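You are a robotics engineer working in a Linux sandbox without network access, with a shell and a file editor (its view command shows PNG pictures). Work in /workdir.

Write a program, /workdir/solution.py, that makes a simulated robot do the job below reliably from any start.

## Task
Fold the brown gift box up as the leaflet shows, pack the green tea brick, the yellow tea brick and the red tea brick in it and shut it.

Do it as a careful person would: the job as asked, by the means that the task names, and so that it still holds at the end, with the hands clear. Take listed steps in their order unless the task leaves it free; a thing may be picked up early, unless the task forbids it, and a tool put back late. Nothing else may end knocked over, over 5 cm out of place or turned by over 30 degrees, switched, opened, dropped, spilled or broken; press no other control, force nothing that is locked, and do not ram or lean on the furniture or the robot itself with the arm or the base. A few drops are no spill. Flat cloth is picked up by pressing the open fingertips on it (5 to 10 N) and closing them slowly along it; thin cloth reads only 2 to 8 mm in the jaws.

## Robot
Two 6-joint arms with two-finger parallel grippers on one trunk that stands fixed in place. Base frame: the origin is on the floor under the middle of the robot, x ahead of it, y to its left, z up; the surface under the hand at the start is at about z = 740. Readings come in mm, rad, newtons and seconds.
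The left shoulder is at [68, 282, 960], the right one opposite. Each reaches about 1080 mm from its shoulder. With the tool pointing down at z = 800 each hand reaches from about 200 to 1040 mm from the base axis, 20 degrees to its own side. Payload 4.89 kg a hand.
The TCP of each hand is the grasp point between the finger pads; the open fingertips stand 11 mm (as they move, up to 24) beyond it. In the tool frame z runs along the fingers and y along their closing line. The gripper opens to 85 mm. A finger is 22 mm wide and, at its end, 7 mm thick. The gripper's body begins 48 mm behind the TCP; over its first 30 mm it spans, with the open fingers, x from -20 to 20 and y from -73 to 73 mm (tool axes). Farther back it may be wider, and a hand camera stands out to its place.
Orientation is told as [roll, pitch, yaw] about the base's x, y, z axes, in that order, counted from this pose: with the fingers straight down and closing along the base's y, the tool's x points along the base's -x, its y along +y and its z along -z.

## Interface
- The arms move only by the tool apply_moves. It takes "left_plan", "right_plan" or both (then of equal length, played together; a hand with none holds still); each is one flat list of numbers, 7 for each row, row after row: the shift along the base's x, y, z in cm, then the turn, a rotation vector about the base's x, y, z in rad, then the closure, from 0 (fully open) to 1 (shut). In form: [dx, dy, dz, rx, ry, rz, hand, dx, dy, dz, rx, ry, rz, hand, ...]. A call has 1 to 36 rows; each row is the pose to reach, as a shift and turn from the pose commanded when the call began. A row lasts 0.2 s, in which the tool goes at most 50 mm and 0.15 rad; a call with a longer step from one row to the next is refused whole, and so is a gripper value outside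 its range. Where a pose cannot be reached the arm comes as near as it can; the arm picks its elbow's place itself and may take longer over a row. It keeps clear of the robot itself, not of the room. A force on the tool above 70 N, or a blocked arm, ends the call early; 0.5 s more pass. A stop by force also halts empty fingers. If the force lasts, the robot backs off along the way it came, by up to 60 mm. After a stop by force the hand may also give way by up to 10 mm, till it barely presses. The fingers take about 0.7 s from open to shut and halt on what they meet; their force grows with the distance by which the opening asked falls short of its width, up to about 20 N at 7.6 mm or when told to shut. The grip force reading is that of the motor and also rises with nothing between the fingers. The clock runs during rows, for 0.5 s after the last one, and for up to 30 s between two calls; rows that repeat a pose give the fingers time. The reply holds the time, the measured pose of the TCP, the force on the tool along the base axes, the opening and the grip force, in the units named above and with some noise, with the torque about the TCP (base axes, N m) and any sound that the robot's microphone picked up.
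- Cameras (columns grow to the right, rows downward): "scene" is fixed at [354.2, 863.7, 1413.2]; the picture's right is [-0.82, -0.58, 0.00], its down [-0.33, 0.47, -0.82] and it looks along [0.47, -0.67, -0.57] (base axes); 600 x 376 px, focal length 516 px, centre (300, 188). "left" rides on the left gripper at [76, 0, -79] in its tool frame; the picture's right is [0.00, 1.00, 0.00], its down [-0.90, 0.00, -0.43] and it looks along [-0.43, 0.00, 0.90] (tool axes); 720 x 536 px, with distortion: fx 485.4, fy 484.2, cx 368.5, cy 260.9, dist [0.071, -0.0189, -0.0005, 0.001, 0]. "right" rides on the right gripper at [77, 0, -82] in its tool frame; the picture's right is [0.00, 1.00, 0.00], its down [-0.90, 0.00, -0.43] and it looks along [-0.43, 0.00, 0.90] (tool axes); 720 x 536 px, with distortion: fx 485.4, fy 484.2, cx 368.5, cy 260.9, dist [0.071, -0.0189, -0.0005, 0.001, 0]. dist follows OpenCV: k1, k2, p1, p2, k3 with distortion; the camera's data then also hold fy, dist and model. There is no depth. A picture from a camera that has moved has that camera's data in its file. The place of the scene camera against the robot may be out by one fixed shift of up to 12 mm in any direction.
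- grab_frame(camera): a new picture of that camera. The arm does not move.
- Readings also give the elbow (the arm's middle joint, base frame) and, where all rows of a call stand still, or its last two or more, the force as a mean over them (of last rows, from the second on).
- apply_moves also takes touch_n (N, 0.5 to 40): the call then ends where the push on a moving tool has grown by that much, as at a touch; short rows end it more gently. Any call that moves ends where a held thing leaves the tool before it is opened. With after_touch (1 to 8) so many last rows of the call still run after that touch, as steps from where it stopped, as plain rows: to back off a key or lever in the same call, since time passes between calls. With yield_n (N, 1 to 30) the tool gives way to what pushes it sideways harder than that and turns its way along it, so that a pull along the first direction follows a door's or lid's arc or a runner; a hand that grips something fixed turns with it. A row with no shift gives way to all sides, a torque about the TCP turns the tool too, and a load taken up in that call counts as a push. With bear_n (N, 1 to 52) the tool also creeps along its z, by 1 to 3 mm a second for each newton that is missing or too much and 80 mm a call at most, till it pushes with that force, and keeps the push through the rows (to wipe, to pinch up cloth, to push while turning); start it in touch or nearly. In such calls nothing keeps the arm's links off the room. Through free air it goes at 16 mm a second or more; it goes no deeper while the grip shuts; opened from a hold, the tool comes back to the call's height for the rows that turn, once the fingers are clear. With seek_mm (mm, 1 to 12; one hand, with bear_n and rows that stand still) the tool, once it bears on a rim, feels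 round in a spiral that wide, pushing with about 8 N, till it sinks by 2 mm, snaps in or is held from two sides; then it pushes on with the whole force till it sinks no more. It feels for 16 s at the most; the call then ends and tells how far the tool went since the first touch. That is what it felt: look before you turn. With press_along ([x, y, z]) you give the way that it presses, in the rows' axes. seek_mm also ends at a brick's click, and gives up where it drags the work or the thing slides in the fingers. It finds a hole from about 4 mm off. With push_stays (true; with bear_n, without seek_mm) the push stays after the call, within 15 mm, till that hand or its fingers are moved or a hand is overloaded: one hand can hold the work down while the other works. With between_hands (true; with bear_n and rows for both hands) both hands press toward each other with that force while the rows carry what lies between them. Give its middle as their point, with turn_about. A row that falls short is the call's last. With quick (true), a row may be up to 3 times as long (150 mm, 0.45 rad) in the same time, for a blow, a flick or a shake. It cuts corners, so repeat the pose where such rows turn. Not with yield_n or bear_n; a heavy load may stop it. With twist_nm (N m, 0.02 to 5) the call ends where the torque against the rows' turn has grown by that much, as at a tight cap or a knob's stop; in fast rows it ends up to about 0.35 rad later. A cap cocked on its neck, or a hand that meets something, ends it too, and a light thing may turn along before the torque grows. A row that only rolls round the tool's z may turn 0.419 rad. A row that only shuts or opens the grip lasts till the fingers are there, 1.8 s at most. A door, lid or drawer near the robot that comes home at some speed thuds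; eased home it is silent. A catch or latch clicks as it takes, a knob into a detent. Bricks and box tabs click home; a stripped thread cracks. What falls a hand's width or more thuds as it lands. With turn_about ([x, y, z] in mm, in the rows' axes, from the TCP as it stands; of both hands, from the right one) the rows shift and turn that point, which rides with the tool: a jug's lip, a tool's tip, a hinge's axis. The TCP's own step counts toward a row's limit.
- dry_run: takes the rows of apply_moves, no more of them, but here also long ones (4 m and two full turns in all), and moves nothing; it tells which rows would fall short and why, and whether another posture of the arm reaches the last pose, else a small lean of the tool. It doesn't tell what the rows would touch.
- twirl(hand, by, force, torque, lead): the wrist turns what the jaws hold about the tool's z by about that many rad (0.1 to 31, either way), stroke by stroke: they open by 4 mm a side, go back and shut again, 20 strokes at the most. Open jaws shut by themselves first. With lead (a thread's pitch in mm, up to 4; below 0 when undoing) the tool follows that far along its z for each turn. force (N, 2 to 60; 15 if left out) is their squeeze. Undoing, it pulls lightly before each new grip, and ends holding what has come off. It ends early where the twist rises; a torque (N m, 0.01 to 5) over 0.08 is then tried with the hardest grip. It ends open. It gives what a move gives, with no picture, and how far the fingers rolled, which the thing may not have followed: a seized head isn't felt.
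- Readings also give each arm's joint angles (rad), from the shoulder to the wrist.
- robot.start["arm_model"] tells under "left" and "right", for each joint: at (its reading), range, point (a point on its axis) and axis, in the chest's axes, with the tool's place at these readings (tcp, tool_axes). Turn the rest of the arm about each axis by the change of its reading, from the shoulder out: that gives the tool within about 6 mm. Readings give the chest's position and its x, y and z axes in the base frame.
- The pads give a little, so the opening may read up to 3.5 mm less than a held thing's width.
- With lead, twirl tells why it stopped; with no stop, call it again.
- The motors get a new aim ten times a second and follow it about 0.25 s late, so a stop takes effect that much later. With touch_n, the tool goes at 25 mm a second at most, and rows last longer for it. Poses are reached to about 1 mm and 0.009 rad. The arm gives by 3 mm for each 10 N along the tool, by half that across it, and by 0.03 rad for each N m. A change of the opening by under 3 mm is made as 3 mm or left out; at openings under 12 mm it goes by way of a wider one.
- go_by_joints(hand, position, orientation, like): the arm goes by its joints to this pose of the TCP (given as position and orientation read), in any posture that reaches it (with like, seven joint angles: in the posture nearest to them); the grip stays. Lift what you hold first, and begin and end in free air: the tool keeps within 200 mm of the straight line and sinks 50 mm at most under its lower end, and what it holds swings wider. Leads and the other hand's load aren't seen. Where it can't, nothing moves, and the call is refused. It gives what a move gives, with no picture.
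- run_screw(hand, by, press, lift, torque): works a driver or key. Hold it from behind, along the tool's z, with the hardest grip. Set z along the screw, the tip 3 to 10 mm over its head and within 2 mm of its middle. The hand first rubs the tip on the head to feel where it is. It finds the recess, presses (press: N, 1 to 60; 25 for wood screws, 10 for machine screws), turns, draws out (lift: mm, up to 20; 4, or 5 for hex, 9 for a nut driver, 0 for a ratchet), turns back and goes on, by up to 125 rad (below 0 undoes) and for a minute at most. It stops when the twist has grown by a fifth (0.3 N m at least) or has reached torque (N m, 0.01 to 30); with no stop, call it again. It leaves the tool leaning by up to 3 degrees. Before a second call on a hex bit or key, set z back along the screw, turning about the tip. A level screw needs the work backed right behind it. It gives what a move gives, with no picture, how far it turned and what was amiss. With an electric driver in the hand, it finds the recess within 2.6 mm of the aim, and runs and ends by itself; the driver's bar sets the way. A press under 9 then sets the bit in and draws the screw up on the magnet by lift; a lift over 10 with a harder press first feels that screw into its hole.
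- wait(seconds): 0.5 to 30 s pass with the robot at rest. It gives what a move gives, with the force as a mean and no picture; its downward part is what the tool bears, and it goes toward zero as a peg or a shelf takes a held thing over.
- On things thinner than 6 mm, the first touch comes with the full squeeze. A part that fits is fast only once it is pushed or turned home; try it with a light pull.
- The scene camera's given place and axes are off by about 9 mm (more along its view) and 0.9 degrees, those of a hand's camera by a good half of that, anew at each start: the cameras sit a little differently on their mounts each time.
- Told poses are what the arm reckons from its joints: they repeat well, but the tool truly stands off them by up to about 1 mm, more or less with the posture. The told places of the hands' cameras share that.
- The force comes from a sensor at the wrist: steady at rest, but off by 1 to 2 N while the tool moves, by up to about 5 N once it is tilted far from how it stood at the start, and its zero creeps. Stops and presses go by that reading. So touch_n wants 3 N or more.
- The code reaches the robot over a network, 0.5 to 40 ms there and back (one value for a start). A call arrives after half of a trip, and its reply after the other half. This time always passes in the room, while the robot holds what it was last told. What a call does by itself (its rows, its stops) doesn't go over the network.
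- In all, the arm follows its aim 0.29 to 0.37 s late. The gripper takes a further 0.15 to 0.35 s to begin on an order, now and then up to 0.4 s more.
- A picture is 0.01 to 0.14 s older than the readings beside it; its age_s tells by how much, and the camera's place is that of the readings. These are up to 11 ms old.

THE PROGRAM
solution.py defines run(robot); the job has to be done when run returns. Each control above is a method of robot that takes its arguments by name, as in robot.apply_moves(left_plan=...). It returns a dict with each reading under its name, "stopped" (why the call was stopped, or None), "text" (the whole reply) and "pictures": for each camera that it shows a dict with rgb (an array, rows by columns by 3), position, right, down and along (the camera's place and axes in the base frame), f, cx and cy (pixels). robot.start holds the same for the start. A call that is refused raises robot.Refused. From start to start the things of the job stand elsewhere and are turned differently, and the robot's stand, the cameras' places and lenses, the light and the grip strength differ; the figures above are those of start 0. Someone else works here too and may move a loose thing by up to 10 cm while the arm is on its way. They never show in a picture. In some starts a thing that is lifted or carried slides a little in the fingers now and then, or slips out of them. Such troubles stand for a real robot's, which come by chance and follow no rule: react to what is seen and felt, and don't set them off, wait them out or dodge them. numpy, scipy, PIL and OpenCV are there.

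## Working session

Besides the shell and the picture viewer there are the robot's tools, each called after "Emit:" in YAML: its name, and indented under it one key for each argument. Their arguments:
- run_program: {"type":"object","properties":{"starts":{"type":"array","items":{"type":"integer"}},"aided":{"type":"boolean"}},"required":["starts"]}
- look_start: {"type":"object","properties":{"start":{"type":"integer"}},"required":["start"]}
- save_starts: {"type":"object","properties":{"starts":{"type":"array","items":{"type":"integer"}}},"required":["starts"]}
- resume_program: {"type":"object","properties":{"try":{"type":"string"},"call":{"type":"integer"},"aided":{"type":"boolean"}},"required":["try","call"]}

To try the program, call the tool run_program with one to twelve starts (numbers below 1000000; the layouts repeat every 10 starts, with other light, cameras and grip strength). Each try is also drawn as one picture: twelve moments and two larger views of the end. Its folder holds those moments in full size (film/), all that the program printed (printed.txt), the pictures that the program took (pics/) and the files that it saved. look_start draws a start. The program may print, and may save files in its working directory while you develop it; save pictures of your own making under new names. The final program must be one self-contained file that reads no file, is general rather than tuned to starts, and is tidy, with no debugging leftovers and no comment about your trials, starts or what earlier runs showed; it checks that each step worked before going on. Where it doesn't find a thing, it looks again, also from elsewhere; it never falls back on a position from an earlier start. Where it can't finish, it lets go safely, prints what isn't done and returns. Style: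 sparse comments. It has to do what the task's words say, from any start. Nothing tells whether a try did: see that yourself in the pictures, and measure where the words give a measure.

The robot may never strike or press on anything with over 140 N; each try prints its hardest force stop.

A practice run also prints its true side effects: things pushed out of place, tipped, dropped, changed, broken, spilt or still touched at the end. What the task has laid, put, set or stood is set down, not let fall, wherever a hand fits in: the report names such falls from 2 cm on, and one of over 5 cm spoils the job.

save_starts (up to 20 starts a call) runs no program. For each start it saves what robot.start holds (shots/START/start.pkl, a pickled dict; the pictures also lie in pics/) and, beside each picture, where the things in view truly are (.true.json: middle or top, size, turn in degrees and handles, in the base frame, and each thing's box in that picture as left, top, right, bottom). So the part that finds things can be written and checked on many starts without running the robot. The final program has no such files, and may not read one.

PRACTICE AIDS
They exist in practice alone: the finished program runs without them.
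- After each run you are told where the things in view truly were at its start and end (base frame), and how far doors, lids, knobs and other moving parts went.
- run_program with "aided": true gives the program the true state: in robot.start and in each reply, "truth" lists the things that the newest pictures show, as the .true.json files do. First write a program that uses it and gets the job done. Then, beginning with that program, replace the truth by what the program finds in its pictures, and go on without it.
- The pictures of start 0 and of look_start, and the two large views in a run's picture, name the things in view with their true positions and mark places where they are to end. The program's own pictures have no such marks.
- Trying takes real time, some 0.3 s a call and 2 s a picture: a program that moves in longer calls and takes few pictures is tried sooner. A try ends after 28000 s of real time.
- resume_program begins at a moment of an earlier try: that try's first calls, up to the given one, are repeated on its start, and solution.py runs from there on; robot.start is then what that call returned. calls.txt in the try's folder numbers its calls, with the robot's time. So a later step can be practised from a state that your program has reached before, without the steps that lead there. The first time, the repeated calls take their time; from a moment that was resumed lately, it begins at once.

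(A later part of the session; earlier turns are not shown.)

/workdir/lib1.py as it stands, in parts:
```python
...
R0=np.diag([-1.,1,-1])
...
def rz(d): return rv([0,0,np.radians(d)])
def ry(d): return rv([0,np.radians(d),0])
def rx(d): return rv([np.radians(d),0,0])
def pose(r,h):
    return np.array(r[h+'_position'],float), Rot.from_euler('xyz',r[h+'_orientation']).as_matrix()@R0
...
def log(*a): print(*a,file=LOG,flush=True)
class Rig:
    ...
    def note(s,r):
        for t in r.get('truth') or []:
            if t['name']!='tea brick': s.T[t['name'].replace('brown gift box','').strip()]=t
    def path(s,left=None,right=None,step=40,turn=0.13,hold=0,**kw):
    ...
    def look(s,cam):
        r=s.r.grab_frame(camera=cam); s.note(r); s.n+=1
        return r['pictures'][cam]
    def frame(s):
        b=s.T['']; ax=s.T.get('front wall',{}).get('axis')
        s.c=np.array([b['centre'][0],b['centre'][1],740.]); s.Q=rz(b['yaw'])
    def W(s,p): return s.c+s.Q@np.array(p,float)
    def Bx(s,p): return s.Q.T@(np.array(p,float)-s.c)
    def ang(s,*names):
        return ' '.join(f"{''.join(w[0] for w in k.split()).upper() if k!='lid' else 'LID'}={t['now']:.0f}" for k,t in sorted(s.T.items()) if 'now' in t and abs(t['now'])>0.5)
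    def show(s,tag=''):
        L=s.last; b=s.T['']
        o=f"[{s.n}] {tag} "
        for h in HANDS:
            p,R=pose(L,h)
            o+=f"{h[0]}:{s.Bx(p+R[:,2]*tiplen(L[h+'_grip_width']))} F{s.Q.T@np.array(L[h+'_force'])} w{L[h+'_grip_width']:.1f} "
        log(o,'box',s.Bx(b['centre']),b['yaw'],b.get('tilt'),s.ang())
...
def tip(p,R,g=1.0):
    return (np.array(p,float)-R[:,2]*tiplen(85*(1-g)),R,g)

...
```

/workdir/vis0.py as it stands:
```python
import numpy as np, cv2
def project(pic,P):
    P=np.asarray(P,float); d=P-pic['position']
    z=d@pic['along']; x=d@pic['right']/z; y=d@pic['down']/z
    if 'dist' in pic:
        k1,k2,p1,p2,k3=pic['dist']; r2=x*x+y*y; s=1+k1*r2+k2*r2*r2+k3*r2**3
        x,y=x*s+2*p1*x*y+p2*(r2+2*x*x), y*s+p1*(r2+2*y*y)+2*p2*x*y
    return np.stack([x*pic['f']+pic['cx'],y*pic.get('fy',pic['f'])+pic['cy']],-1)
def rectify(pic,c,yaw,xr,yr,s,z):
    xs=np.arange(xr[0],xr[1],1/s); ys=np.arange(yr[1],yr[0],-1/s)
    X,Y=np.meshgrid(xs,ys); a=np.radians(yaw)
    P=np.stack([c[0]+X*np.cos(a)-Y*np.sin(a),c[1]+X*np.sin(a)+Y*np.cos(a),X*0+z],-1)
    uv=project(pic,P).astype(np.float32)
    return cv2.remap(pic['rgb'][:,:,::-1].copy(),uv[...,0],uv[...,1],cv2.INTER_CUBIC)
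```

Emit:
run_program:
  starts: [5]
  aided: true

```text
start 5: the program ran to its end; ended at 31 s after 18 calls; force stops 0; side effects: gift box is still touched; picture: runs/011_start5/film.png
truly, at the start (base frame, mm): brown gift box middle [783.0, 4.0, 741.0], turned -89.0 degrees; tea brick middle [670.0, -258.0, 749.0], turned 114.0 degrees; brown gift box inside top [785.0, 4.0, 743.0], turned -89.0 degrees; tea brick middle [838.0, -243.0, 749.0], turned 85.0 degrees; tea brick middle [839.0, 238.0, 749.0], turned -21.0 degrees; brown gift box left front ear middle [692.0, 111.0, 741.0], turned to -0.0 degrees (shut 90.0, open 0.0); brown gift box left side middle [781.0, 113.0, 741.0], turned to 0.0 degrees (shut 90.0, open 0.0); brown gift box right front ear middle [696.0, -107.0, 741.0], turned to -0.0 degrees (shut 90.0, open 0.0); brown gift box right side middle [785.0, -105.0, 741.0], turned to 0.0 degrees (shut 90.0, open 0.0); brown gift box inner wall middle [645.0, 1.0, 741.0], turned to 0.0 degrees (shut 90.0, open 0.0); brown gift box wall top middle [670.0, 2.0, 741.0], turned to -0.0 degrees (shut 90.0, open 0.0); brown gift box front wall middle [696.0, 2.0, 741.0], turned to -0.0 degrees (shut 90.0, open 0.0); brown gift box left back ear middle [867.0, 114.0, 741.0], turned to 0.0 degrees (shut 90.0, open 0.0); brown gift box right back ear middle [871.0, -103.0, 741.0], turned to 0.0 degrees (shut 90.0, open 0.0)
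truly, at the end (base frame, mm): brown gift box middle [784.0, 6.0, 741.0], turned -89.0 degrees; brown gift box inside top [786.0, 6.0, 743.0], turned -89.0 degrees; tea brick middle [838.0, -243.0, 749.0], turned 85.0 degrees; tea brick middle [839.0, 238.0, 749.0], turned -21.0 degrees; brown gift box right side middle [786.0, -103.0, 742.0], turned to 0.0 degrees (shut 90.0, open 0.0); brown gift box left side middle [783.0, 115.0, 742.0], turned to 0.0 degrees (shut 90.0, open 0.0); brown gift box front wall middle [698.0, 4.0, 742.0], turned to 0.0 degrees (shut 90.0, open 0.0); brown gift box back wall middle [871.0, 7.0, 741.0], turned to 0.0 degrees (shut 90.0, open 0.0); brown gift box right back ear middle [872.0, -102.0, 742.0], turned to 0.0 degrees (shut 90.0, open 0.0); brown gift box right front ear middle [697.0, -105.0, 742.0], turned to -0.0 degrees (shut 90.0, open 0.0); brown gift box wall top middle [672.0, 4.0, 742.0], turned to 0.0 degrees (shut 90.0, open 0.0); brown gift box left back ear middle [869.0, 116.0, 742.0], turned to 0.0 degrees (shut 90.0, open 0.0); brown gift box left front ear middle [693.0, 113.0, 742.0], turned to -0.0 degrees (shut 90.0, open 0.0); brown gift box inner wall middle [646.0, 4.0, 742.0], turned to 0.0 degrees (shut 90.0, open 0.0); brown gift box lid middle [953.0, 8.0, 742.0], turned to -0.0 degrees (shut 90.0, open 0.0); brown gift box right lid wing middle [957.0, -90.0, 742.0], turned to 0.0 degrees (shut 90.0, open 0.0)
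truly, parts that move: brown gift box left front ear turns from 90 (shut) to 0 (open) degrees: -0 at the start, -0 to -0 on the way, -0 at the end; brown gift box left side turns from 90 (shut) to 0 (open) degrees: 0 at the start, 0 to 0 on the way, 0 at the end; brown gift box right front ear turns from 90 (shut) to 0 (open) degrees: -0 at the start, -0 to -0 on the way, -0 at the end; brown gift box right side turns from 90 (shut) to 0 (open) degrees: 0 at the start, 0 to 13.7 on the way, 0 at the end; brown gift box inner wall turns from 90 (shut) to 0 (open) degrees: 0 at the start, 0 to 0 on the way, 0 at the end; brown gift box wall top turns from 90 (shut) to 0 (open) degrees: -0 at the start, -0 to -0 on the way, 0 at the end; brown gift box front wall turns from 90 (shut) to 0 (open) degrees: -0 at the start, -0 to -0 on the way, 0 at the end; brown gift box left back ear turns from 90 (shut) to 0 (open) degrees: 0 at the start, 0 to 0 on the way, 0 at the end
```

```bash
cd /workdir; cat $(ls -d runs/* | tail -1)/log.txt | sed 's/l:.*r:/r:/'
```

```text
[4]  r:[150.3  -0.7 100.5] F[-0.4  0.1 -0.5] w0.0  box [0. 0. 1.] -89.0 0 
down [135.5   0.    0. ] [ 0.9 -0.9  3.7] [0. 0. 1.] 
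in [130.7   0.6   0. ] [13.   0.2  3.7] [0. 1. 1.] 
a=8 [130.    0.7   2.9] [10.8  3.1 -1.2] [-1.  1.  1.] RS=3
a=15 [129.4   0.7   5.7] [11.6  1.8 -0.8] [-1.  1.  1.] RS=7
a=25 [127.8   0.8  11.9] [12.2  0.7 -1. ] [-2.  1.  1.] RS=14
a=35 [118.1  -0.1  18.3] [-0.3  0.  -0.2] [-2.  1.  1.] 
a=45 [113.9   0.5  22.9] [ 0.2  0.6 -0.1] [-2.  1.  1.] 
a=55 [108.9   0.6  26.8] [-0.1 -0.5  0.3] [-2.  1.  1.] 
a=65 [103.1  -0.3  29.6] [-0.1  0.4 -0.4] [-2.  1.  1.] 
under [125.4   0.2  22.4] [-0.1 -0.3  0.3] [-2.  1.  1.] 
off [144.5   0.1  20.2] [-0.6  0.5  0.1] [-2.  1.  1.] 
```

```bash
cd /workdir; python3 -c "
import pickle,cv2,numpy as np
from vis0 import *
ims=[]
for i in range(10):
    s=pickle.load(open(f'shots/{i}/start.pkl','rb'))
    acc=None
    for c in ['scene','left','right']:
        pic=s['pictures'][c]
        im=rectify(pic,[0,0],-90,(-700,700),(450,1400),0.3,740)
        acc=im if acc is None else np.where((im.min(2,keepdims=True)>0)&(im.max(2,keepdims=True)>55),im,acc)
    acc=acc.copy()
    for x in (500,600,700): cv2.line(acc,(0,int((1400-x)*.3)),(20,int((1400-x)*.3)),(0,0,255))
    cv2.putText(acc,str(i),(5,25),0,1,(0,0,255),2)
    ims.append(acc)
ims+=[acc*0]*2
cv2.imwrite('my/t.png',np.vstack([np.hstack(ims[i*4:i*4+4]) for i in range(3)]))
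"
```

```text
(no output)
```

View /workdir/my/t.png

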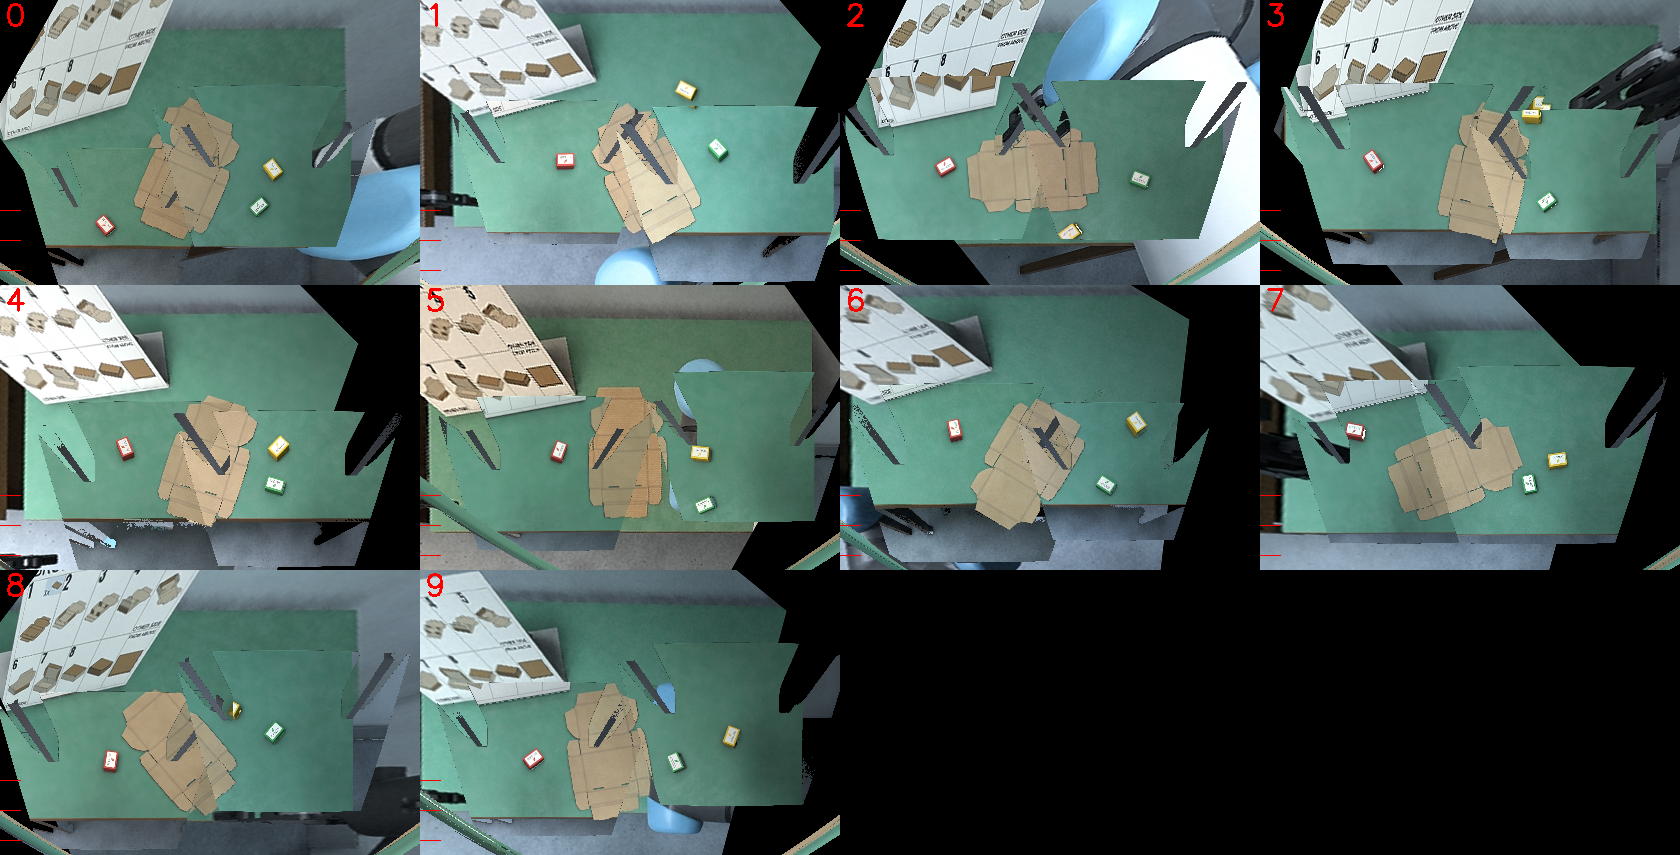

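```bash
cd /workdir; python3 -c "
import pickle,cv2,numpy as np
from vis0 import *
for i in [5,15,4,14,9,19]:
  s=pickle.load(open(f'shots/{i}/start.pkl','rb'))
  for c in ['left','right']:
    pic=s['pictures'][c]; y=pic['position'][1]
    xs=np.arange(500,700.); uv=project(pic,np.c_[xs,xs*0+y,xs*0+740]).astype(int)
    ok=(uv[:,1]>=0)
    col=pic['rgb'][uv[ok,1],uv[ok,0]].astype(int)
    g=(col[:,1]-col[:,0]>25)&(col[:,1]>col[:,2])
    print(i,c,xs[ok][0],xs[ok][np.argmax(g)])
"
python3 - <<'E'
s=open('/workdir/lib1.py').read()
s=s.replace("""s.Q=rz(b['yaw'])""","""s.Q=rz(b['yaw'])
        K={'front wall':(0,-64),'back wall':(0,64),'left side':(-86.5,0),'right side':(86.5,0)}
        A=[(0,0)];B=[b['centre'][:2]]
        for k,v in K.items():
            if k in s.fresh: A.append(v);B.append(s.T[k]['pivot'][:2])
        if len(A)>3:
            A=np.array(A,float);B=np.array(B,float); a=A-A.mean(0); c=B-B.mean(0)
            y=np.degrees(np.arctan2((a[:,0]*c[:,1]-a[:,1]*c[:,0]).sum(),(a*c).sum()))
            y=b['yaw']+np.clip((y-b['yaw']+180)%360-180,-.5,.5)
            s.Q=rz(y); s.c[:2]=B.mean(0)-s.Q[:2,:2]@A.mean(0)""")
s=s.replace("""        for t in r.get('truth') or []:
""","""        if r.get('truth'): s.fresh=[t['name'].replace('brown gift box','').strip() for t in r['truth']]
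        for t in r.get('truth') or []:
""")
s=s.replace("""{t['now']:.0f}" for""","""{t['now']:.0f}{'' if k in s.fresh else '?'}" for""")
open('/workdir/lib1.py','w').write(s)
E
cat > e1.py <<'E'
EDGE=580
def run(robot):
    b=Rig(robot); b.look('scene'); b.frame()
    R=b.Q@rz(90)@R0
    b.path(right=[tip(b.W([0,40,100]),R,0),tip(b.W([0,40,10]),R,0)],hold=1)
    b.path(right=[tip(b.W([0,40,-2]),R,0)],hold=2,step=5); b.show('press')
    R=R0
    b.path(right=[tip([EDGE+65,0,738],R,0)],hold=2,step=15); b.show('dragged')
    b.path(right=[tip([EDGE+65,0,800],R,0)],hold=1); b.look('right'); b.look('scene'); b.frame(); b.show('up'); log(b.c)
    RL=b.Q@ry(-25)@rz(90)@R0
    R=b.Q@ry(35)@rz(180)@R0
    def P(x,z): return tip(b.W([x,-45,z])-11*R[:,0],R)
    log(R[:,0])
    b.path(right=[P(160,60)],hold=1)
    b.path(left=[tip(b.W([-10,0,100]),RL),tip(b.W([-10,0,15]),RL)],hold=1)
    b.path(left=[tip(b.W([-10,0,-4]),RL)],hold=2,step=5); b.show()
    b.look('left')
    def sh(t):
        p,R=pose(b.last,'right'); w=b.last['right_grip_width']
        log(t,b.Bx(p+R[:,2]*24+11*R[:,0]),b.Q.T@np.array(b.last['right_force']),b.Bx(b.T['']['centre']),b.ang())
    def arc(a,r=34): 
        a=np.radians(a); return P(86.5+r*np.cos(a)+2.8*np.sin(a),2.8+r*np.sin(a)-2.8*np.cos(a))
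    b.path(right=[P(150,-20),P(122,-20)],hold=1); sh('under')
    prev=-30
    for a in [0,20,45,70,90,105,115,125,135,145]:
        b.path(right=[arc(q) for q in np.arange(prev,a+.1,5)],hold=2); sh(f'a={a}')
        prev=a
        if a>30:
            prev=a-55
            b.path(right=[arc(q) for q in np.arange(a,prev-.1,-5)],hold=3); sh(f'   back')
    b.look('left');b.look('right');b.look('scene')
    for i in range(3):
        b.last=robot.wait(seconds=10); b.note(b.last); sh('wait')
E
cat lib1.py e1.py > solution.py
```

```text
5 left 515.0 583.0
5 right 612.0 612.0
15 left 507.0 576.0
15 right 601.0 601.0
4 left 500.0 625.0
4 right 500.0 626.0
14 left 552.0 627.0
14 right 537.0 626.0
9 left 514.0 580.0
9 right 615.0 615.0
19 left 500.0 574.0
19 right 516.0 581.0
```

Emit:
run_program:
  starts: [5]
  aided: true

```text
start 5: the program ran to its end; ended at 115 s after 36 calls; force stops 1, the hardest at 70 N; side effects: gift box is still touched; picture: runs/012_start5/film.png
truly, at the start (base frame, mm): brown gift box middle [783.0, 4.0, 741.0], turned -89.0 degrees; tea brick middle [670.0, -258.0, 749.0], turned 114.0 degrees; brown gift box inside top [785.0, 4.0, 743.0], turned -89.0 degrees; tea brick middle [838.0, -243.0, 749.0], turned 85.0 degrees; tea brick middle [839.0, 238.0, 749.0], turned -21.0 degrees; brown gift box left front ear middle [692.0, 111.0, 741.0], turned to -0.0 degrees (shut 90.0, open 0.0); brown gift box left side middle [781.0, 113.0, 741.0], turned to 0.0 degrees (shut 90.0, open 0.0); brown gift box right front ear middle [696.0, -107.0, 741.0], turned to -0.0 degrees (shut 90.0, open 0.0); brown gift box right side middle [785.0, -105.0, 741.0], turned to 0.0 degrees (shut 90.0, open 0.0); brown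 gift box inner wall middle [645.0, 1.0, 741.0], turned to 0.0 degrees (shut 90.0, open 0.0); brown gift box wall top middle [670.0, 2.0, 741.0], turned to -0.0 degrees (shut 90.0, open 0.0); brown gift box front wall middle [696.0, 2.0, 741.0], turned to -0.0 degrees (shut 90.0, open 0.0); brown gift box left back ear middle [867.0, 114.0, 741.0], turned to 0.0 degrees (shut 90.0, open 0.0); brown gift box right back ear middle [871.0, -103.0, 741.0], turned to 0.0 degrees (shut 90.0, open 0.0)
truly, at the end (base frame, mm): brown gift box middle [648.0, 13.0, 741.0], turned -91.0 degrees; tea brick middle [670.0, -258.0, 749.0], turned 114.0 degrees; brown gift box inside top [650.0, 13.0, 743.0], turned -91.0 degrees; tea brick middle [838.0, -243.0, 749.0], turned 85.0 degrees; tea brick middle [839.0, 238.0, 749.0], turned -21.0 degrees; brown gift box right side middle [646.0, -96.0, 741.0], turned to -0.0 degrees (shut 90.0, open 0.0); brown gift box right front ear middle [557.0, -94.0, 742.0], turned to 0.3 degrees (shut 90.0, open 0.0); brown gift box front wall middle [561.0, 15.0, 741.0], turned to -0.0 degrees (shut 90.0, open 0.0); brown gift box back wall middle [735.0, 12.0, 741.0], turned to 0.0 degrees (shut 90.0, open 0.0); brown gift box left side middle [650.0, 122.0, 742.0], turned to 0.0 degrees (shut 90.0, open 0.0); brown gift box wall top middle [535.0, 15.0, 741.0], turned to -0.0 degrees (shut 90.0, open 0.0); brown gift box left front ear middle [561.0, 124.0, 742.0], turned to 0.0 degrees (shut 90.0, open 0.0); brown gift box left back ear middle [736.0, 121.0, 742.0], turned to 0.1 degrees (shut 90.0, open 0.0); brown gift box inner wall middle [510.0, 15.0, 741.0], turned to -0.0 degrees (shut 90.0, open 0.0); brown gift box right back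 ear middle [732.0, -97.0, 742.0], turned to 0.1 degrees (shut 90.0, open 0.0); brown gift box lid middle [816.0, 11.0, 741.0], turned to -0.0 degrees (shut 90.0, open 0.0)
truly, parts that move: brown gift box left front ear turns from 90 (shut) to 0 (open) degrees: -0 at the start, -0 to -0 on the way, 0 at the end; brown gift box left side turns from 90 (shut) to 0 (open) degrees: 0 at the start, 0 to 0 on the way, 0 at the end; brown gift box right front ear turns from 90 (shut) to 0 (open) degrees: -0 at the start, -0 to 0.3 on the way, 0.3 at the end; brown gift box right side turns from 90 (shut) to 0 (open) degrees: 0 at the start, -0.1 to 0 on the way, -0 at the end; brown gift box inner wall turns from 90 (shut) to 0 (open) degrees: 0 at the start, 0 to 0 on the way, -0 at the end; brown gift box wall top turns from 90 (shut) to 0 (open) degrees: -0 at the start, -0 to -0 on the way, -0 at the end; brown gift box front wall turns from 90 (shut) to 0 (open) degrees: -0 at the start, -0 to -0 on the way, -0 at the end; brown gift box left back ear turns from 90 (shut) to 0 (open) degrees: 0 at the start, 0 to 0.1 on the way, 0.1 at the end
```

```bash
cd /workdir; cat $(ls -d runs/* | tail -1)/log.txt | sed 's/l:.*r:/r:/'
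```

```text
[3] press r:[-0.2 40.2  2.4] F[-0.8 -1.8  8.6] w85.6  box [ 0.  -0.2  1. ] -89.0 0 
[4] dragged r:[   1.8 -136.6    1.3] F[-0.5  2.4  7.4] w86.4  box [  -0.3 -137.3    1. ] -89.0 0 
STOP stopped in row 3 (right hand): the held thing left the tool; the commanded pose is now the measured one
[7] up r:[ 2.1 -0.6 59. ] F[-0.3  0.1 -0.4] w85.3  box [-0.4 -0.4  2. ] -89.0 0 
[645.4   1.6 740. ]
[ 0.  -0.8 -0.6]
[10]  r:[150.7 -45.6  66.8] F[ 0.1 -0.3 -0.8] w0.0  box [-0.4  0.6  1. ] -89.0 0 
STOP stopped in row 4 (right hand): the force on the tool passed its limit at 70 N (the readings are from after the stop); the commanded pose is now the me
under [152.6 -45.3   0.1] [ 1.8 -4.3  7. ] [-0.4  0.6  1. ] 
a=0 [121.6 -43.7   0. ] [4.4 0.7 3.8] [-11.4   2.8   1. ] 
a=20 [119.8 -44.6  11.1] [ 0.7 -0.4 -1.4] [-11.4   2.8   1. ] 
a=45 [112.5 -44.5  24.8] [ 0.6 -0.4 -0.8] [-11.4   2.8   1. ] 
   back [121.  -44.1   0.2] [ 4.2 -2.9 15.1] [-11.4   2.8   2. ] 
a=70 [100.7 -44.1  33.7] [ 0.7 -0.2 -1. ] [-11.4   2.8   1. ] 
   back [120.6 -44.1   9. ] [ 0.3 -0.  -0.4] [-11.4   2.8   1. ] 
a=90 [ 89.3 -44.6  36.3] [ 0.5 -0.1 -1. ] [-11.4   2.8   1. ] 
   back [116.3 -44.   19.4] [-0.3 -0.3 -0.1] [-11.4   2.8   1. ] 
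a=105 [ 80.4 -44.2  36.3] [ 0.6  0.1 -0.6] [-11.4   2.8   1. ] 
   back [111.  -44.6  26.9] [ 0.1 -0.  -0.7] [-11.4   2.8   1. ] 
a=115 [ 75.1 -44.5  34.2] [ 0.1 -0.3 -0.8] [-11.4   2.8   1. ] 
   back [106.1 -44.2  30.9] [ 0.1 -0.8 -0.8] [-11.4   2.8   1. ] 
a=125 [ 69.3 -44.1  32.4] [ 0.9 -0.2 -1. ] [-11.4   2.8   1. ] 
   back [100.8 -43.9  33.7] [ 0.1 -0.4 -1.1] [-11.4   2.8   1. ] 
a=135 [ 64.4 -44.4  28.5] [ 0.7  0.2 -0.6] [-11.4   2.8   1. ] 
   back [ 95.5 -44.3  35.8] [-0.  -0.5 -0.7] [-11.4   2.8   1. ] 
a=145 [ 61.1 -44.3  24.7] [ 0.6 -0.2 -0.8] [-11.4   2.8   1. ] 
   back [ 89.4 -44.5  36.3] [ 0.3 -0.5 -0.9] [-11.4   2.8   1. ] 
wait [ 89.4 -44.5  36.3] [ 0.1 -0.5 -0.7] [-11.4   2.8   1. ] 
wait [ 89.4 -44.5  36.3] [ 0.1 -0.2 -0.3] [-11.4   2.8   1. ] 
wait [ 89.4 -44.5  36.3] [ 0.4 -0.4 -0.3] [-11.4   2.8   1. ] 
```

```bash
cd /workdir; cat > e1.py <<'E'
EDGE=580
def run(robot):
    b=Rig(robot); b.look('scene'); b.frame()
    for g,z,step,d in [(0,-2,15,-1),(0,-2,4,1),(0,-6,4,-1),(0,1,4,1),(1,-2,4,-1),(0.5,-2,4,1),(0.5,-2,15,-1)]:
        b.frame()
        R=b.Q@rz(90)@R0
        b.path(right=[tip(b.W([0,40,30]),R,g)],hold=4)
        b.path(right=[tip(b.W([0,40,10]),R,g)],hold=1)
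        b.path(right=[tip(b.W([0,40,z]),R,g)],hold=2,step=5); b.show(f'press {g} {z} {step}')
        for y in (10,30,70):
            b.path(right=[tip(b.W([0,40+d*y,z]),R,g)],step=step); b.show('   dragged')
        b.path(right=[tip(b.W([0,40+d*y,30]),R,g)],hold=1)
    for g,z,step,d in [(0,-2,0.05,-1),(0,-5,0.12,1)]:
        b.frame()
        R=b.Q@rz(90)@R0
        b.path(right=[tip(b.W([0,40,30]),R,g)],hold=4)
        b.path(right=[tip(b.W([0,40,10]),R,g)],hold=1)
        b.path(right=[tip(b.W([0,40,z]),R,g)],hold=2,step=5); b.show(f'press {g} {z} {step}')
        for y in (5,20):
            b.path(right=[tip(b.W([0,40,z]),rz(d*y)@R,g)],turn=step); b.show('   turned')
        b.path(right=[tip(b.W([0,40,30]),R,g)],hold=1)
E
cat lib1.py e1.py > solution.py
```

```text
(no output)
```

Emit:
run_program:
  starts: [5]
  aided: true

```text
start 5: the program ran to its end; ended at 89 s after 62 calls; force stops 0; side effects: none; picture: runs/013_start5/film.png
truly, at the start (base frame, mm): brown gift box middle [783.0, 4.0, 741.0], turned -89.0 degrees; tea brick middle [670.0, -258.0, 749.0], turned 114.0 degrees; brown gift box inside top [785.0, 4.0, 743.0], turned -89.0 degrees; tea brick middle [838.0, -243.0, 749.0], turned 85.0 degrees; tea brick middle [839.0, 238.0, 749.0], turned -21.0 degrees; brown gift box left front ear middle [692.0, 111.0, 741.0], turned to -0.0 degrees (shut 90.0, open 0.0); brown gift box left side middle [781.0, 113.0, 741.0], turned to 0.0 degrees (shut 90.0, open 0.0); brown gift box right front ear middle [696.0, -107.0, 741.0], turned to -0.0 degrees (shut 90.0, open 0.0); brown gift box right side middle [785.0, -105.0, 741.0], turned to 0.0 degrees (shut 90.0, open 0.0); brown gift box inner wall middle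 [645.0, 1.0, 741.0], turned to 0.0 degrees (shut 90.0, open 0.0); brown gift box wall top middle [670.0, 2.0, 741.0], turned to -0.0 degrees (shut 90.0, open 0.0); brown gift box front wall middle [696.0, 2.0, 741.0], turned to -0.0 degrees (shut 90.0, open 0.0); brown gift box left back ear middle [867.0, 114.0, 741.0], turned to 0.0 degrees (shut 90.0, open 0.0); brown gift box right back ear middle [871.0, -103.0, 741.0], turned to 0.0 degrees (shut 90.0, open 0.0)
truly, at the end (base frame, mm): brown gift box middle [726.0, 7.0, 742.0], turned -90.0 degrees; tea brick middle [670.0, -258.0, 749.0], turned 114.0 degrees; brown gift box inside top [727.0, 7.0, 743.0], turned -90.0 degrees; tea brick middle [838.0, -243.0, 749.0], turned 85.0 degrees; tea brick middle [839.0, 238.0, 749.0], turned -21.0 degrees; brown gift box back wall middle [812.0, 7.0, 742.0], turned to 0.0 degrees (shut 90.0, open 0.0); brown gift box left side middle [725.0, 116.0, 742.0], turned to 0.1 degrees (shut 90.0, open 0.0); brown gift box left back ear middle [811.0, 116.0, 742.0], turned to 0.1 degrees (shut 90.0, open 0.0); brown gift box right side middle [726.0, -103.0, 742.0], turned to 0.0 degrees (shut 90.0, open 0.0); brown gift box right back ear middle [813.0, -102.0, 742.0], turned to 0.1 degrees (shut 90.0, open 0.0); brown gift box front wall middle [639.0, 6.0, 742.0], turned to 0.0 degrees (shut 90.0, open 0.0); brown gift box lid middle [894.0, 8.0, 742.0], turned to -0.0 degrees (shut 90.0, open 0.0); brown gift box wall top middle [613.0, 6.0, 742.0], turned to 0.0 degrees (shut 90.0, open 0.0); brown gift box left lid wing middle [896.0, 107.0, 742.0], turned to 0.0 degrees (shut 90.0, open 0.0); brown gift box right lid wing middle [897.0, -91.0, 742.0], turned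 to 0.0 degrees (shut 90.0, open 0.0); brown gift box left front ear middle [636.0, 115.0, 742.0], turned to -0.0 degrees (shut 90.0, open 0.0)
truly, parts that move: brown gift box left front ear turns from 90 (shut) to 0 (open) degrees: -0 at the start, -0 to -0 on the way, -0 at the end; brown gift box left side turns from 90 (shut) to 0 (open) degrees: 0 at the start, 0 to 0.1 on the way, 0.1 at the end; brown gift box right front ear turns from 90 (shut) to 0 (open) degrees: -0 at the start, -0 to -0 on the way, 0 at the end; brown gift box right side turns from 90 (shut) to 0 (open) degrees: 0 at the start, 0 to 0 on the way, 0 at the end; brown gift box inner wall turns from 90 (shut) to 0 (open) degrees: 0 at the start, 0 to 0 on the way, 0 at the end; brown gift box wall top turns from 90 (shut) to 0 (open) degrees: -0 at the start, -0 to -0 on the way, 0 at the end; brown gift box front wall turns from 90 (shut) to 0 (open) degrees: -0 at the start, -0 to -0 on the way, 0 at the end; brown gift box left back ear turns from 90 (shut) to 0 (open) degrees: 0 at the start, 0 to 0.1 on the way, 0.1 at the end
```

```bash
cd /workdir; cat $(ls -d runs/* | tail -1)/log.txt | sed 's/l:.*r:/r:/'
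```

```text
[4] press 0 -2 15 r:[ 0.2 40.3  2.5] F[ 0.8 -2.9  8.7] w85.6  box [ 0.  -0.2  1. ] -89.0 0 
[5]    dragged r:[ 0.3 31.7  2.7] F[-0.9  3.   5.9] w85.6  box [-0.1 -7.2  1. ] -89.0 0 
[6]    dragged r:[ 0.7 12.   2.2] F[-0.5  3.4  7.1] w85.6  box [ -0.4 -25.2   1. ] -89.0 0 
[7]    dragged r:[  0.3 -28.2   2.4] F[-0.2  3.7  6.6] w85.6  box [  0.  -57.3   1. ] -89.0 0 
[11] press 0 -2 4 r:[ 0.4 39.6  2.5] F[ 0.8 -2.6  8. ] w85.6  box [ 0.2 -0.2  1. ] -89.0 0 
[12]    dragged r:[-0.1 49.5  2.3] F[-0.7 -3.8  8.6] w85.6  box [-0.6  9.8  1. ] -89.0 0 
[13]    dragged r:[ 0.2 69.6  2.2] F[-0.2 -3.5  7.4] w85.6  box [-0.3 28.8  1. ] -89.0 0 
[14]    dragged r:[ -0.2 109.2   2.3] F[ 0.  -3.6  7.3] w85.6  box [-0.7 65.8  1. ] -89.0 0 
[18] press 0 -6 4 r:[ 0.1 40.1  2.4] F[ 1.1 -4.  14.1] w85.6  box [ 0.2 -0.2  1. ] -89.0 0 
[19]    dragged r:[ 0.4 33.   2.3] F[-0.5  4.7 12.2] w85.6  box [ 0.1 -6.2  1. ] -89.0 0 
[20]    dragged r:[ 0.2 13.1  1.9] F[-0.2  5.4 12. ] w86.4  box [  0.8 -25.2   1. ] -89.0 0 
[21]    dragged r:[  0.3 -27.3   0.7] F[-0.2  5.  10.7] w87.5  box [  0.1 -64.2   1. ] -89.0 0 
STOP stopped in row 2 (right hand): the held thing left the tool; the commanded pose is now the measured one
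[25] press 0 1 4 r:[-0.1 40.4  2.6] F[-0.5 -0.7  2.6] w85.3  box [-0.2 -0.2  1. ] -89.0 0 
[26]    dragged r:[ 0.2 50.1  2.7] F[-0.6 -1.6  3.6] w85.3  box [-0.1  7.8  1. ] -89.0 0 
[27]    dragged r:[-0.  70.1  2.5] F[-0.9 -2.1  4.9] w85.3  box [ 0.2 23.8  1. ] -89.0 0 
[28]    dragged r:[ -0.1 109.6   2.6] F[-0.8 -1.8  4.8] w85.3  box [-0.3 54.8  1. ] -89.0 0 
[32] press 1 -2 4 r:[ 0.4 39.7  2.7] F[ 1.  -2.5  9.9] w0.0  box [0.2 0.4 1. ] -89.0 0 
[33]    dragged r:[ 0.2 32.6  2.8] F[-0.   3.9  8.2] w0.0  box [ 0.1 -6.6  1. ] -89.0 0 
[34]    dragged r:[ 0.2 12.   2.8] F[-0.7  3.9  8.1] w0.0  box [ -0.2 -24.6   1. ] -89.0 0 
[35]    dragged r:[ -0.2 -27.9   2.7] F[ 0.6  2.  13.8] w0.0  box [ -0.8 -59.6   1. ] -89.0 0 
[39] press 0.5 -2 4 r:[-0.1 40.   2.8] F[ 0.2 -2.5  8.6] w43.2  box [-0.2 -0.2  1. ] -89.0 0 
[40]    dragged r:[-0.7 49.4  2.6] F[-0.3 -4.4  9.7] w43.2  box [-1.1  8.8  1. ] -89.0 0 
[41]    dragged r:[-0.1 69.2  2.9] F[-0.9 -4.2  9.4] w43.2  box [-0.7 27.8  1. ] -89.0 0 
[42]    dragged r:[ -0.6 108.9   2.6] F[ 0.2 -3.9  8.6] w42.9  box [-1.1 63.8  2. ] -89.0 0 
[46] press 0.5 -2 15 r:[ 0.3 40.1  2.9] F[ 0.5 -2.2  8.9] w43.2  box [0.2 0.2 1. ] -89.0 0 
[47]    dragged r:[ 0.5 31.6  3.1] F[0.6 3.5 8.2] w42.9  box [ 0.1 -7.8  1. ] -89.0 0 
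[48]    dragged r:[ 0.2 11.9  2.7] F[0.2 3.  7.7] w42.9  box [ -0.2 -24.8   1. ] -89.0 0 
[49]    dragged r:[  0.  -28.    2.7] F[-0.3  3.7  8. ] w42.9  box [ -0.8 -56.8   1. ] -90.0 0 
[53] press 0 -2 0.05 r:[ 0.1 39.7  2.2] F[ 0.8 -2.6  8. ] w85.6  box [-0.4  0.4  1. ] -90.0 0 
[54]    turned r:[-0.1 41.6  2.6] F[-0.5  1.4  8.4] w85.6  box [-0.4 -0.6  1. ] -90.0 0 
[55]    turned r:[-0.1 41.6  2.6] F[-0.3  0.5  8.9] w85.6  box [-1.4 -1.6  1. ] -90.0 0 
[59] press 0 -5 0.12 r:[-0.3 39.6  2.3] F[ 1.9 -4.1 12.6] w85.6  box [-0.2  0.6  1. ] -90.0 0 
[60]    turned r:[-0.8 41.1  2. ] F[-0.2 -0.9 11.9] w86.1  box [-0.2  0.6  1. ] -90.0 0 
[61]    turned r:[-0.9 41.7  1.4] F[-1.6  1.5  9.5] w86.7  box [ 0.8 -0.4  1. ] -90.0 0 
STOP stopped in row 3 (right hand): the held thing left the tool; the commanded pose is now the measured one
```

```bash
cd /workdir; cat > e1.py <<'E'
EDGE=580
def run(robot):
    b=Rig(robot); b.look('scene')
    for i in range(3):
        b.frame()
        d=np.array([EDGE+22,0,740])-b.c
        log(b.c,d)
        if abs(d[0])<3: break
        Q=rz(-90)
        RL=rx(-15)@R0; RR=rx(15)@R0
        A,B=np.array([-105,30,0]),np.array([105,30,0])
        b.path(left=[tip(b.W(A+[0,0,60]),RL),tip(b.W(A+[0,0,10]),RL)],right=[tip(b.W(B+[0,0,60]),RR),tip(b.W(B+[0,0,10]),RR)],hold=1)
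        b.path(left=[tip(b.W(A+[0,0,-1]),RL)],right=[tip(b.W(B+[0,0,-1]),RR)],hold=1,step=5); b.show('press')
        b.path(left=[tip(b.c+d+Q@(A+[0,0,-1]),RL)],right=[tip(b.c+d+Q@(B+[0,0,-1]),RR)],step=6); b.show('drag')
        b.path(left=[tip(b.c+d+Q@(A+[0,0,40]),RL)],right=[tip(b.c+d+Q@(B+[0,0,40]),RR)]); b.show('up')
    b.look('scene'); b.frame()
    RL=b.Q@ry(-25)@rz(90)@R0
    R=b.Q@ry(35)@rz(180)@R0
    def P(x,z): return tip(b.W([x,-45,z])+11*R[:,0],R)
    b.path(right=[P(160,60)],hold=1)
    b.path(left=[tip(b.W([-10,10,40]),RL),tip(b.W([-10,10,15]),RL)],hold=1)
    b.path(left=[tip(b.W([-10,10,-4]),RL)],hold=2,step=5); b.show()
    b.look('left')
    def sh(t):
        p,R=pose(b.last,'right'); w=b.last['right_grip_width']
        log(t,b.Bx(p+R[:,2]*24-11*R[:,0]),b.Q.T@np.array(b.last['right_force']),b.Bx(b.T['']['centre']),b.ang())
    def arc(a,r=34): 
        a=np.radians(a); return P(86.5+r*np.cos(a)+2.8*np.sin(a),2.8+r*np.sin(a)-2.8*np.cos(a))
    b.path(right=[P(150,20)]); b.path(right=[P(150,-20)],touch_n=8);b.path(right=[P(122,-20)],hold=1); sh('under')
    prev=-30
    for a in [0,20,45,70,90,105,115,125,135,145]:
        b.path(right=[arc(q) for q in np.arange(prev,a+.1,5)],hold=2); sh(f'a={a}')
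        prev=a
        if a>30:
            prev=a-55
            b.path(right=[arc(q) for q in np.arange(a,prev-.1,-5)],hold=3); sh(f'   back')
    b.look('left');b.look('right');b.look('scene')
    for i in range(3):
        b.last=robot.wait(seconds=10); b.note(b.last); sh('wait')
E
cat lib1.py e1.py > solution.py
```

```text
(no output)
```

Emit:
run_program:
  starts: [5]
  aided: true

```text
start 5: the program ran to its end; ended at 124 s after 41 calls; force stops 0; side effects: gift box is still touched; gift box right side is still touched; picture: runs/014_start5/film.png
truly, at the start (base frame, mm): brown gift box middle [783.0, 4.0, 741.0], turned -89.0 degrees; tea brick middle [670.0, -258.0, 749.0], turned 114.0 degrees; brown gift box inside top [785.0, 4.0, 743.0], turned -89.0 degrees; tea brick middle [838.0, -243.0, 749.0], turned 85.0 degrees; tea brick middle [839.0, 238.0, 749.0], turned -21.0 degrees; brown gift box left front ear middle [692.0, 111.0, 741.0], turned to -0.0 degrees (shut 90.0, open 0.0); brown gift box left side middle [781.0, 113.0, 741.0], turned to 0.0 degrees (shut 90.0, open 0.0); brown gift box right front ear middle [696.0, -107.0, 741.0], turned to -0.0 degrees (shut 90.0, open 0.0); brown gift box right side middle [785.0, -105.0, 741.0], turned to 0.0 degrees (shut 90.0, open 0.0); brown gift box inner wall middle [645.0, 1.0, 741.0], turned to 0.0 degrees (shut 90.0, open 0.0); brown gift box wall top middle [670.0, 2.0, 741.0], turned to -0.0 degrees (shut 90.0, open 0.0); brown gift box front wall middle [696.0, 2.0, 741.0], turned to -0.0 degrees (shut 90.0, open 0.0); brown gift box left back ear middle [867.0, 114.0, 741.0], turned to 0.0 degrees (shut 90.0, open 0.0); brown gift box right back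 ear middle [871.0, -103.0, 741.0], turned to 0.0 degrees (shut 90.0, open 0.0)
truly, at the end (base frame, mm): brown gift box middle [607.0, 0.0, 741.0], turned -90.0 degrees; tea brick middle [670.0, -258.0, 749.0], turned 114.0 degrees; brown gift box inside top [608.0, 0.0, 743.0], turned -90.0 degrees; tea brick middle [838.0, -243.0, 749.0], turned 85.0 degrees; tea brick middle [839.0, 238.0, 749.0], turned -21.0 degrees; brown gift box right front ear middle [517.0, -88.0, 764.0], turned to -1.2 degrees (shut 90.0, open 0.0); brown gift box right side middle [606.0, -88.0, 764.0], turned to 85.8 degrees (shut 90.0, open 0.0); brown gift box back wall middle [693.0, 0.0, 741.0], turned to 0.0 degrees (shut 90.0, open 0.0); brown gift box left side middle [607.0, 109.0, 741.0], turned to 0.0 degrees (shut 90.0, open 0.0); brown gift box front wall middle [520.0, 0.0, 741.0], turned to -0.1 degrees (shut 90.0, open 0.0); brown gift box left back ear middle [693.0, 109.0, 742.0], turned to 0.3 degrees (shut 90.0, open 0.0); brown gift box wall top middle [494.0, 1.0, 741.0], turned to -0.0 degrees (shut 90.0, open 0.0); brown gift box right back ear middle [693.0, -89.0, 764.0], turned to -1.3 degrees (shut 90.0, open 0.0); brown gift box left front ear middle [518.0, 109.0, 742.0], turned to 0.0 degrees (shut 90.0, open 0.0); brown gift box inner wall middle [469.0, 1.0, 741.0], turned to -0.0 degrees (shut 90.0, open 0.0); brown gift box lid middle [775.0, -1.0, 741.0], turned to -0.0 degrees (shut 90.0, open 0.0)
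truly, parts that move: brown gift box left front ear turns from 90 (shut) to 0 (open) degrees: -0 at the start, -0 to 0.1 on the way, 0 at the end; brown gift box left side turns from 90 (shut) to 0 (open) degrees: 0 at the start, 0 to 0 on the way, 0 at the end; brown gift box right front ear turns from 90 (shut) to 0 (open) degrees: -0 at the start, -2.7 to 0.1 on the way, -1.2 at the end; brown gift box right side turns from 90 (shut) to 0 (open) degrees: 0 at the start, 0 to 135.8 on the way, 85.8 at the end; brown gift box inner wall turns from 90 (shut) to 0 (open) degrees: 0 at the start, 0 to 0 on the way, -0 at the end; brown gift box wall top turns from 90 (shut) to 0 (open) degrees: -0 at the start, -0 to -0 on the way, -0 at the end; brown gift box front wall turns from 90 (shut) to 0 (open) degrees: -0 at the start, -0.1 to -0 on the way, -0.1 at the end; brown gift box left back ear turns from 90 (shut) to 0 (open) degrees: 0 at the start, 0 to 0.3 on the way, 0.3 at the end
```

```bash
cd /workdir; cat $(ls -d runs/* | tail -1)/log.txt | sed 's/l:.*r:/r:/'
```

```text
[783.2   4.  740. ] [-181.2   -4.     0. ]
[3] press r:[105.5  29.7   3.2] F[ 1.  -0.8  7.7] w0.0  box [ 0.  -0.2  1. ] -89.0 0 
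[4] drag r:[ 106.9 -150.6    3.3] F[0.1 4.4 8.5] w0.0  box [   1.3 -159.3    1. ] -90.0 0 
[5] up r:[ 106.6 -153.6   40.1] F[-0.1  0.3 -0.6] w0.0  box [   1.3 -160.3    1. ] -90.0 0 
[622.8   0.4 740. ] [-20.8  -0.4   0. ]
[7] press r:[104.8  29.9   3.2] F[ 0.7 -2.   8.8] w0.0  box [0.4 0.2 1. ] -90.0 0 
[8] drag r:[105.7  10.5   3.4] F[0.3 4.  7. ] w0.0  box [  0.3 -16.8   1. ] -90.0 0 
[9] up r:[105.8   8.1  40.3] F[ 0.2  0.3 -0.9] w0.0  box [  0.3 -17.8   2. ] -90.0 0 
[604.8  -0.2 740. ] [-2.8  0.2  0. ]
[13]  r:[169.3 -45.2  53.6] F[ 0.1 -0.1 -0.9] w0.0  box [-0.2  0.2  1. ] -90.0 0 
under [122.7 -45.1 -19.9] [ 0.5 -0.5 -0.5] [-0.2  0.2  1. ] 
a=0 [121.2 -45.5  -0.2] [ 3.   1.1 -3.6] [-0.2  1.2  1. ] RS=15
a=20 [119.9 -45.   11.5] [ 2.4 -1.1 -3.4] [-0.2  1.2  1. ] RS=27
a=45 [112.8 -45.1  24.8] [ 2.2  0.1 -3. ] [-0.2  1.2  1. ] RS=46
   back [120.1 -45.6  -5.6] [ 0.4 -0.3 -0.1] [-0.2  1.2  1. ] RS=20
a=70 [101.7 -45.4  34.2] [ 3.9 -0.4 -1.2] [-0.2  1.2  1. ] RS=66
   back [120.7 -45.1   9.3] [ 0.2 -0.1 -0.6] [-0.2  1.2  1. ] RS=32
a=90 [ 89.7 -45.2  37.3] [ 3.9 -0.8 -0.6] [-0.2  1.2  1. ] RS=86
   back [115.7 -45.4  20.1] [ 0.1 -0.3 -0.6] [-0.2  1.2  1. ] RS=42
a=105 [ 81.9 -45.2  37.4] [ 3.5 -0.7 -1.4] [-0.2  1.2  1. ] RS=99
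   back [110.5 -45.1  27.2] [ 0.4 -0.2 -1. ] [-0.2  1.2  1. ] RS=50
a=115 [ 75.4 -44.6  36.2] [3.4 0.9 0.3] [-0.2  2.2  1. ] RS=109
   back [106.3 -45.7  31.4] [ 0.5 -0.2 -0.5] [-0.2  2.2  1. ] RS=58
a=125 [ 70.4 -45.   33.4] [2.4 0.1 1.4] [-0.2  2.2  1. ] RS=118
   back [101.1 -45.3  34. ] [ 0.1 -0.1 -0.8] [-0.2  2.2  1. ] RS=67
a=135 [ 65.3 -45.2  29.7] [ 2.8 -1.2  1.2] [-0.2  2.2  1. ] RS=128
   back [ 96.1 -45.1  36.2] [ 0.9 -0.1 -1. ] [-0.2  2.2  1. ] RS=76
a=145 [ 61.8 -44.9  26.6] [ 3.7 -1.1  4. ] [-0.2  2.2  1. ] RBE=-3 RFE=-3 RS=136
   back [ 89.6 -45.1  37. ] [ 0.9 -0.1 -1. ] [-0.2  2.2  1. ] RBE=-1 RFE=-1 RS=86
wait [ 89.6 -45.1  37. ] [ 0.8 -0.1 -0.9] [-0.2  2.2  1. ] RBE=-1 RFE=-1 RS=86
wait [ 89.6 -45.1  37. ] [ 1.3 -0.2 -0.8] [-0.2  2.2  1. ] RBE=-1 RFE=-1 RS=86
wait [ 89.6 -45.1  37. ] [ 1.  -0.  -0.9] [-0.2  2.2  1. ] RBE=-1 RFE=-1 RS=86
```

```bash
cd /workdir; cat runs/014_start5/calls.txt | sed -n 9,16p; cat > e1.py <<'E'
def run(robot):
    b=Rig(robot); b.look('scene'); b.frame()
    RL=b.Q@ry(-25)@rz(90)@R0
    R=b.Q@ry(35)@rz(180)@R0
    def P(x,z): return tip(b.W([x,-45,z])+11*R[:,0],R)
    b.path(right=[P(160,60)],hold=1)
    b.path(left=[tip(b.W([-10,10,40]),RL),tip(b.W([-10,10,15]),RL)],hold=1)
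    b.path(left=[tip(b.W([-10,10,-4]),RL)],hold=2,step=5); b.show()
    b.look('left')
    def sh(t):
        p,R=pose(b.last,'right'); w=b.last['right_grip_width']
        log(t,b.Bx(p+R[:,2]*24-11*R[:,0]),b.Q.T@np.array(b.last['right_force']),b.Bx(b.T['']['centre']),b.ang())
    def arc(a,r=34): 
        a=np.radians(a); return P(86.5+r*np.cos(a)+2.8*np.sin(a),2.8+r*np.sin(a)-2.8*np.cos(a))
    b.path(right=[P(150,20)]); b.path(right=[P(150,-20)],touch_n=8);b.path(right=[P(122,-20)],hold=1); sh('under')
    prev=-30
    for a,w in [(95,0),(95,0),(95,0),(95,20),(125,0),(125,20),(140,0),(150,0),(160,0),(170,0),(170,10),(180,0)]:
        b.path(right=[arc(q) for q in np.linspace(prev,a,14)],hold=2); sh(f'a={a}')
        if w: b.last=robot.wait(seconds=w); b.note(b.last); sh('wait')
        prev=5
        b.path(right=[arc(q) for q in np.linspace(a,prev,12)],hold=3); sh(f'   back')
    for i in range(2):
        b.last=robot.wait(seconds=20); b.note(b.last); sh('wait')
E
cat lib1.py e1.py > solution.py
```

```text
9 17.6 s apply_moves
10 17.6 s grab_frame
11 21.0 s apply_moves
12 22.6 s apply_moves
13 24.5 s apply_moves
14 24.5 s grab_frame
15 25.5 s apply_moves
16 27.8 s apply_moves
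```

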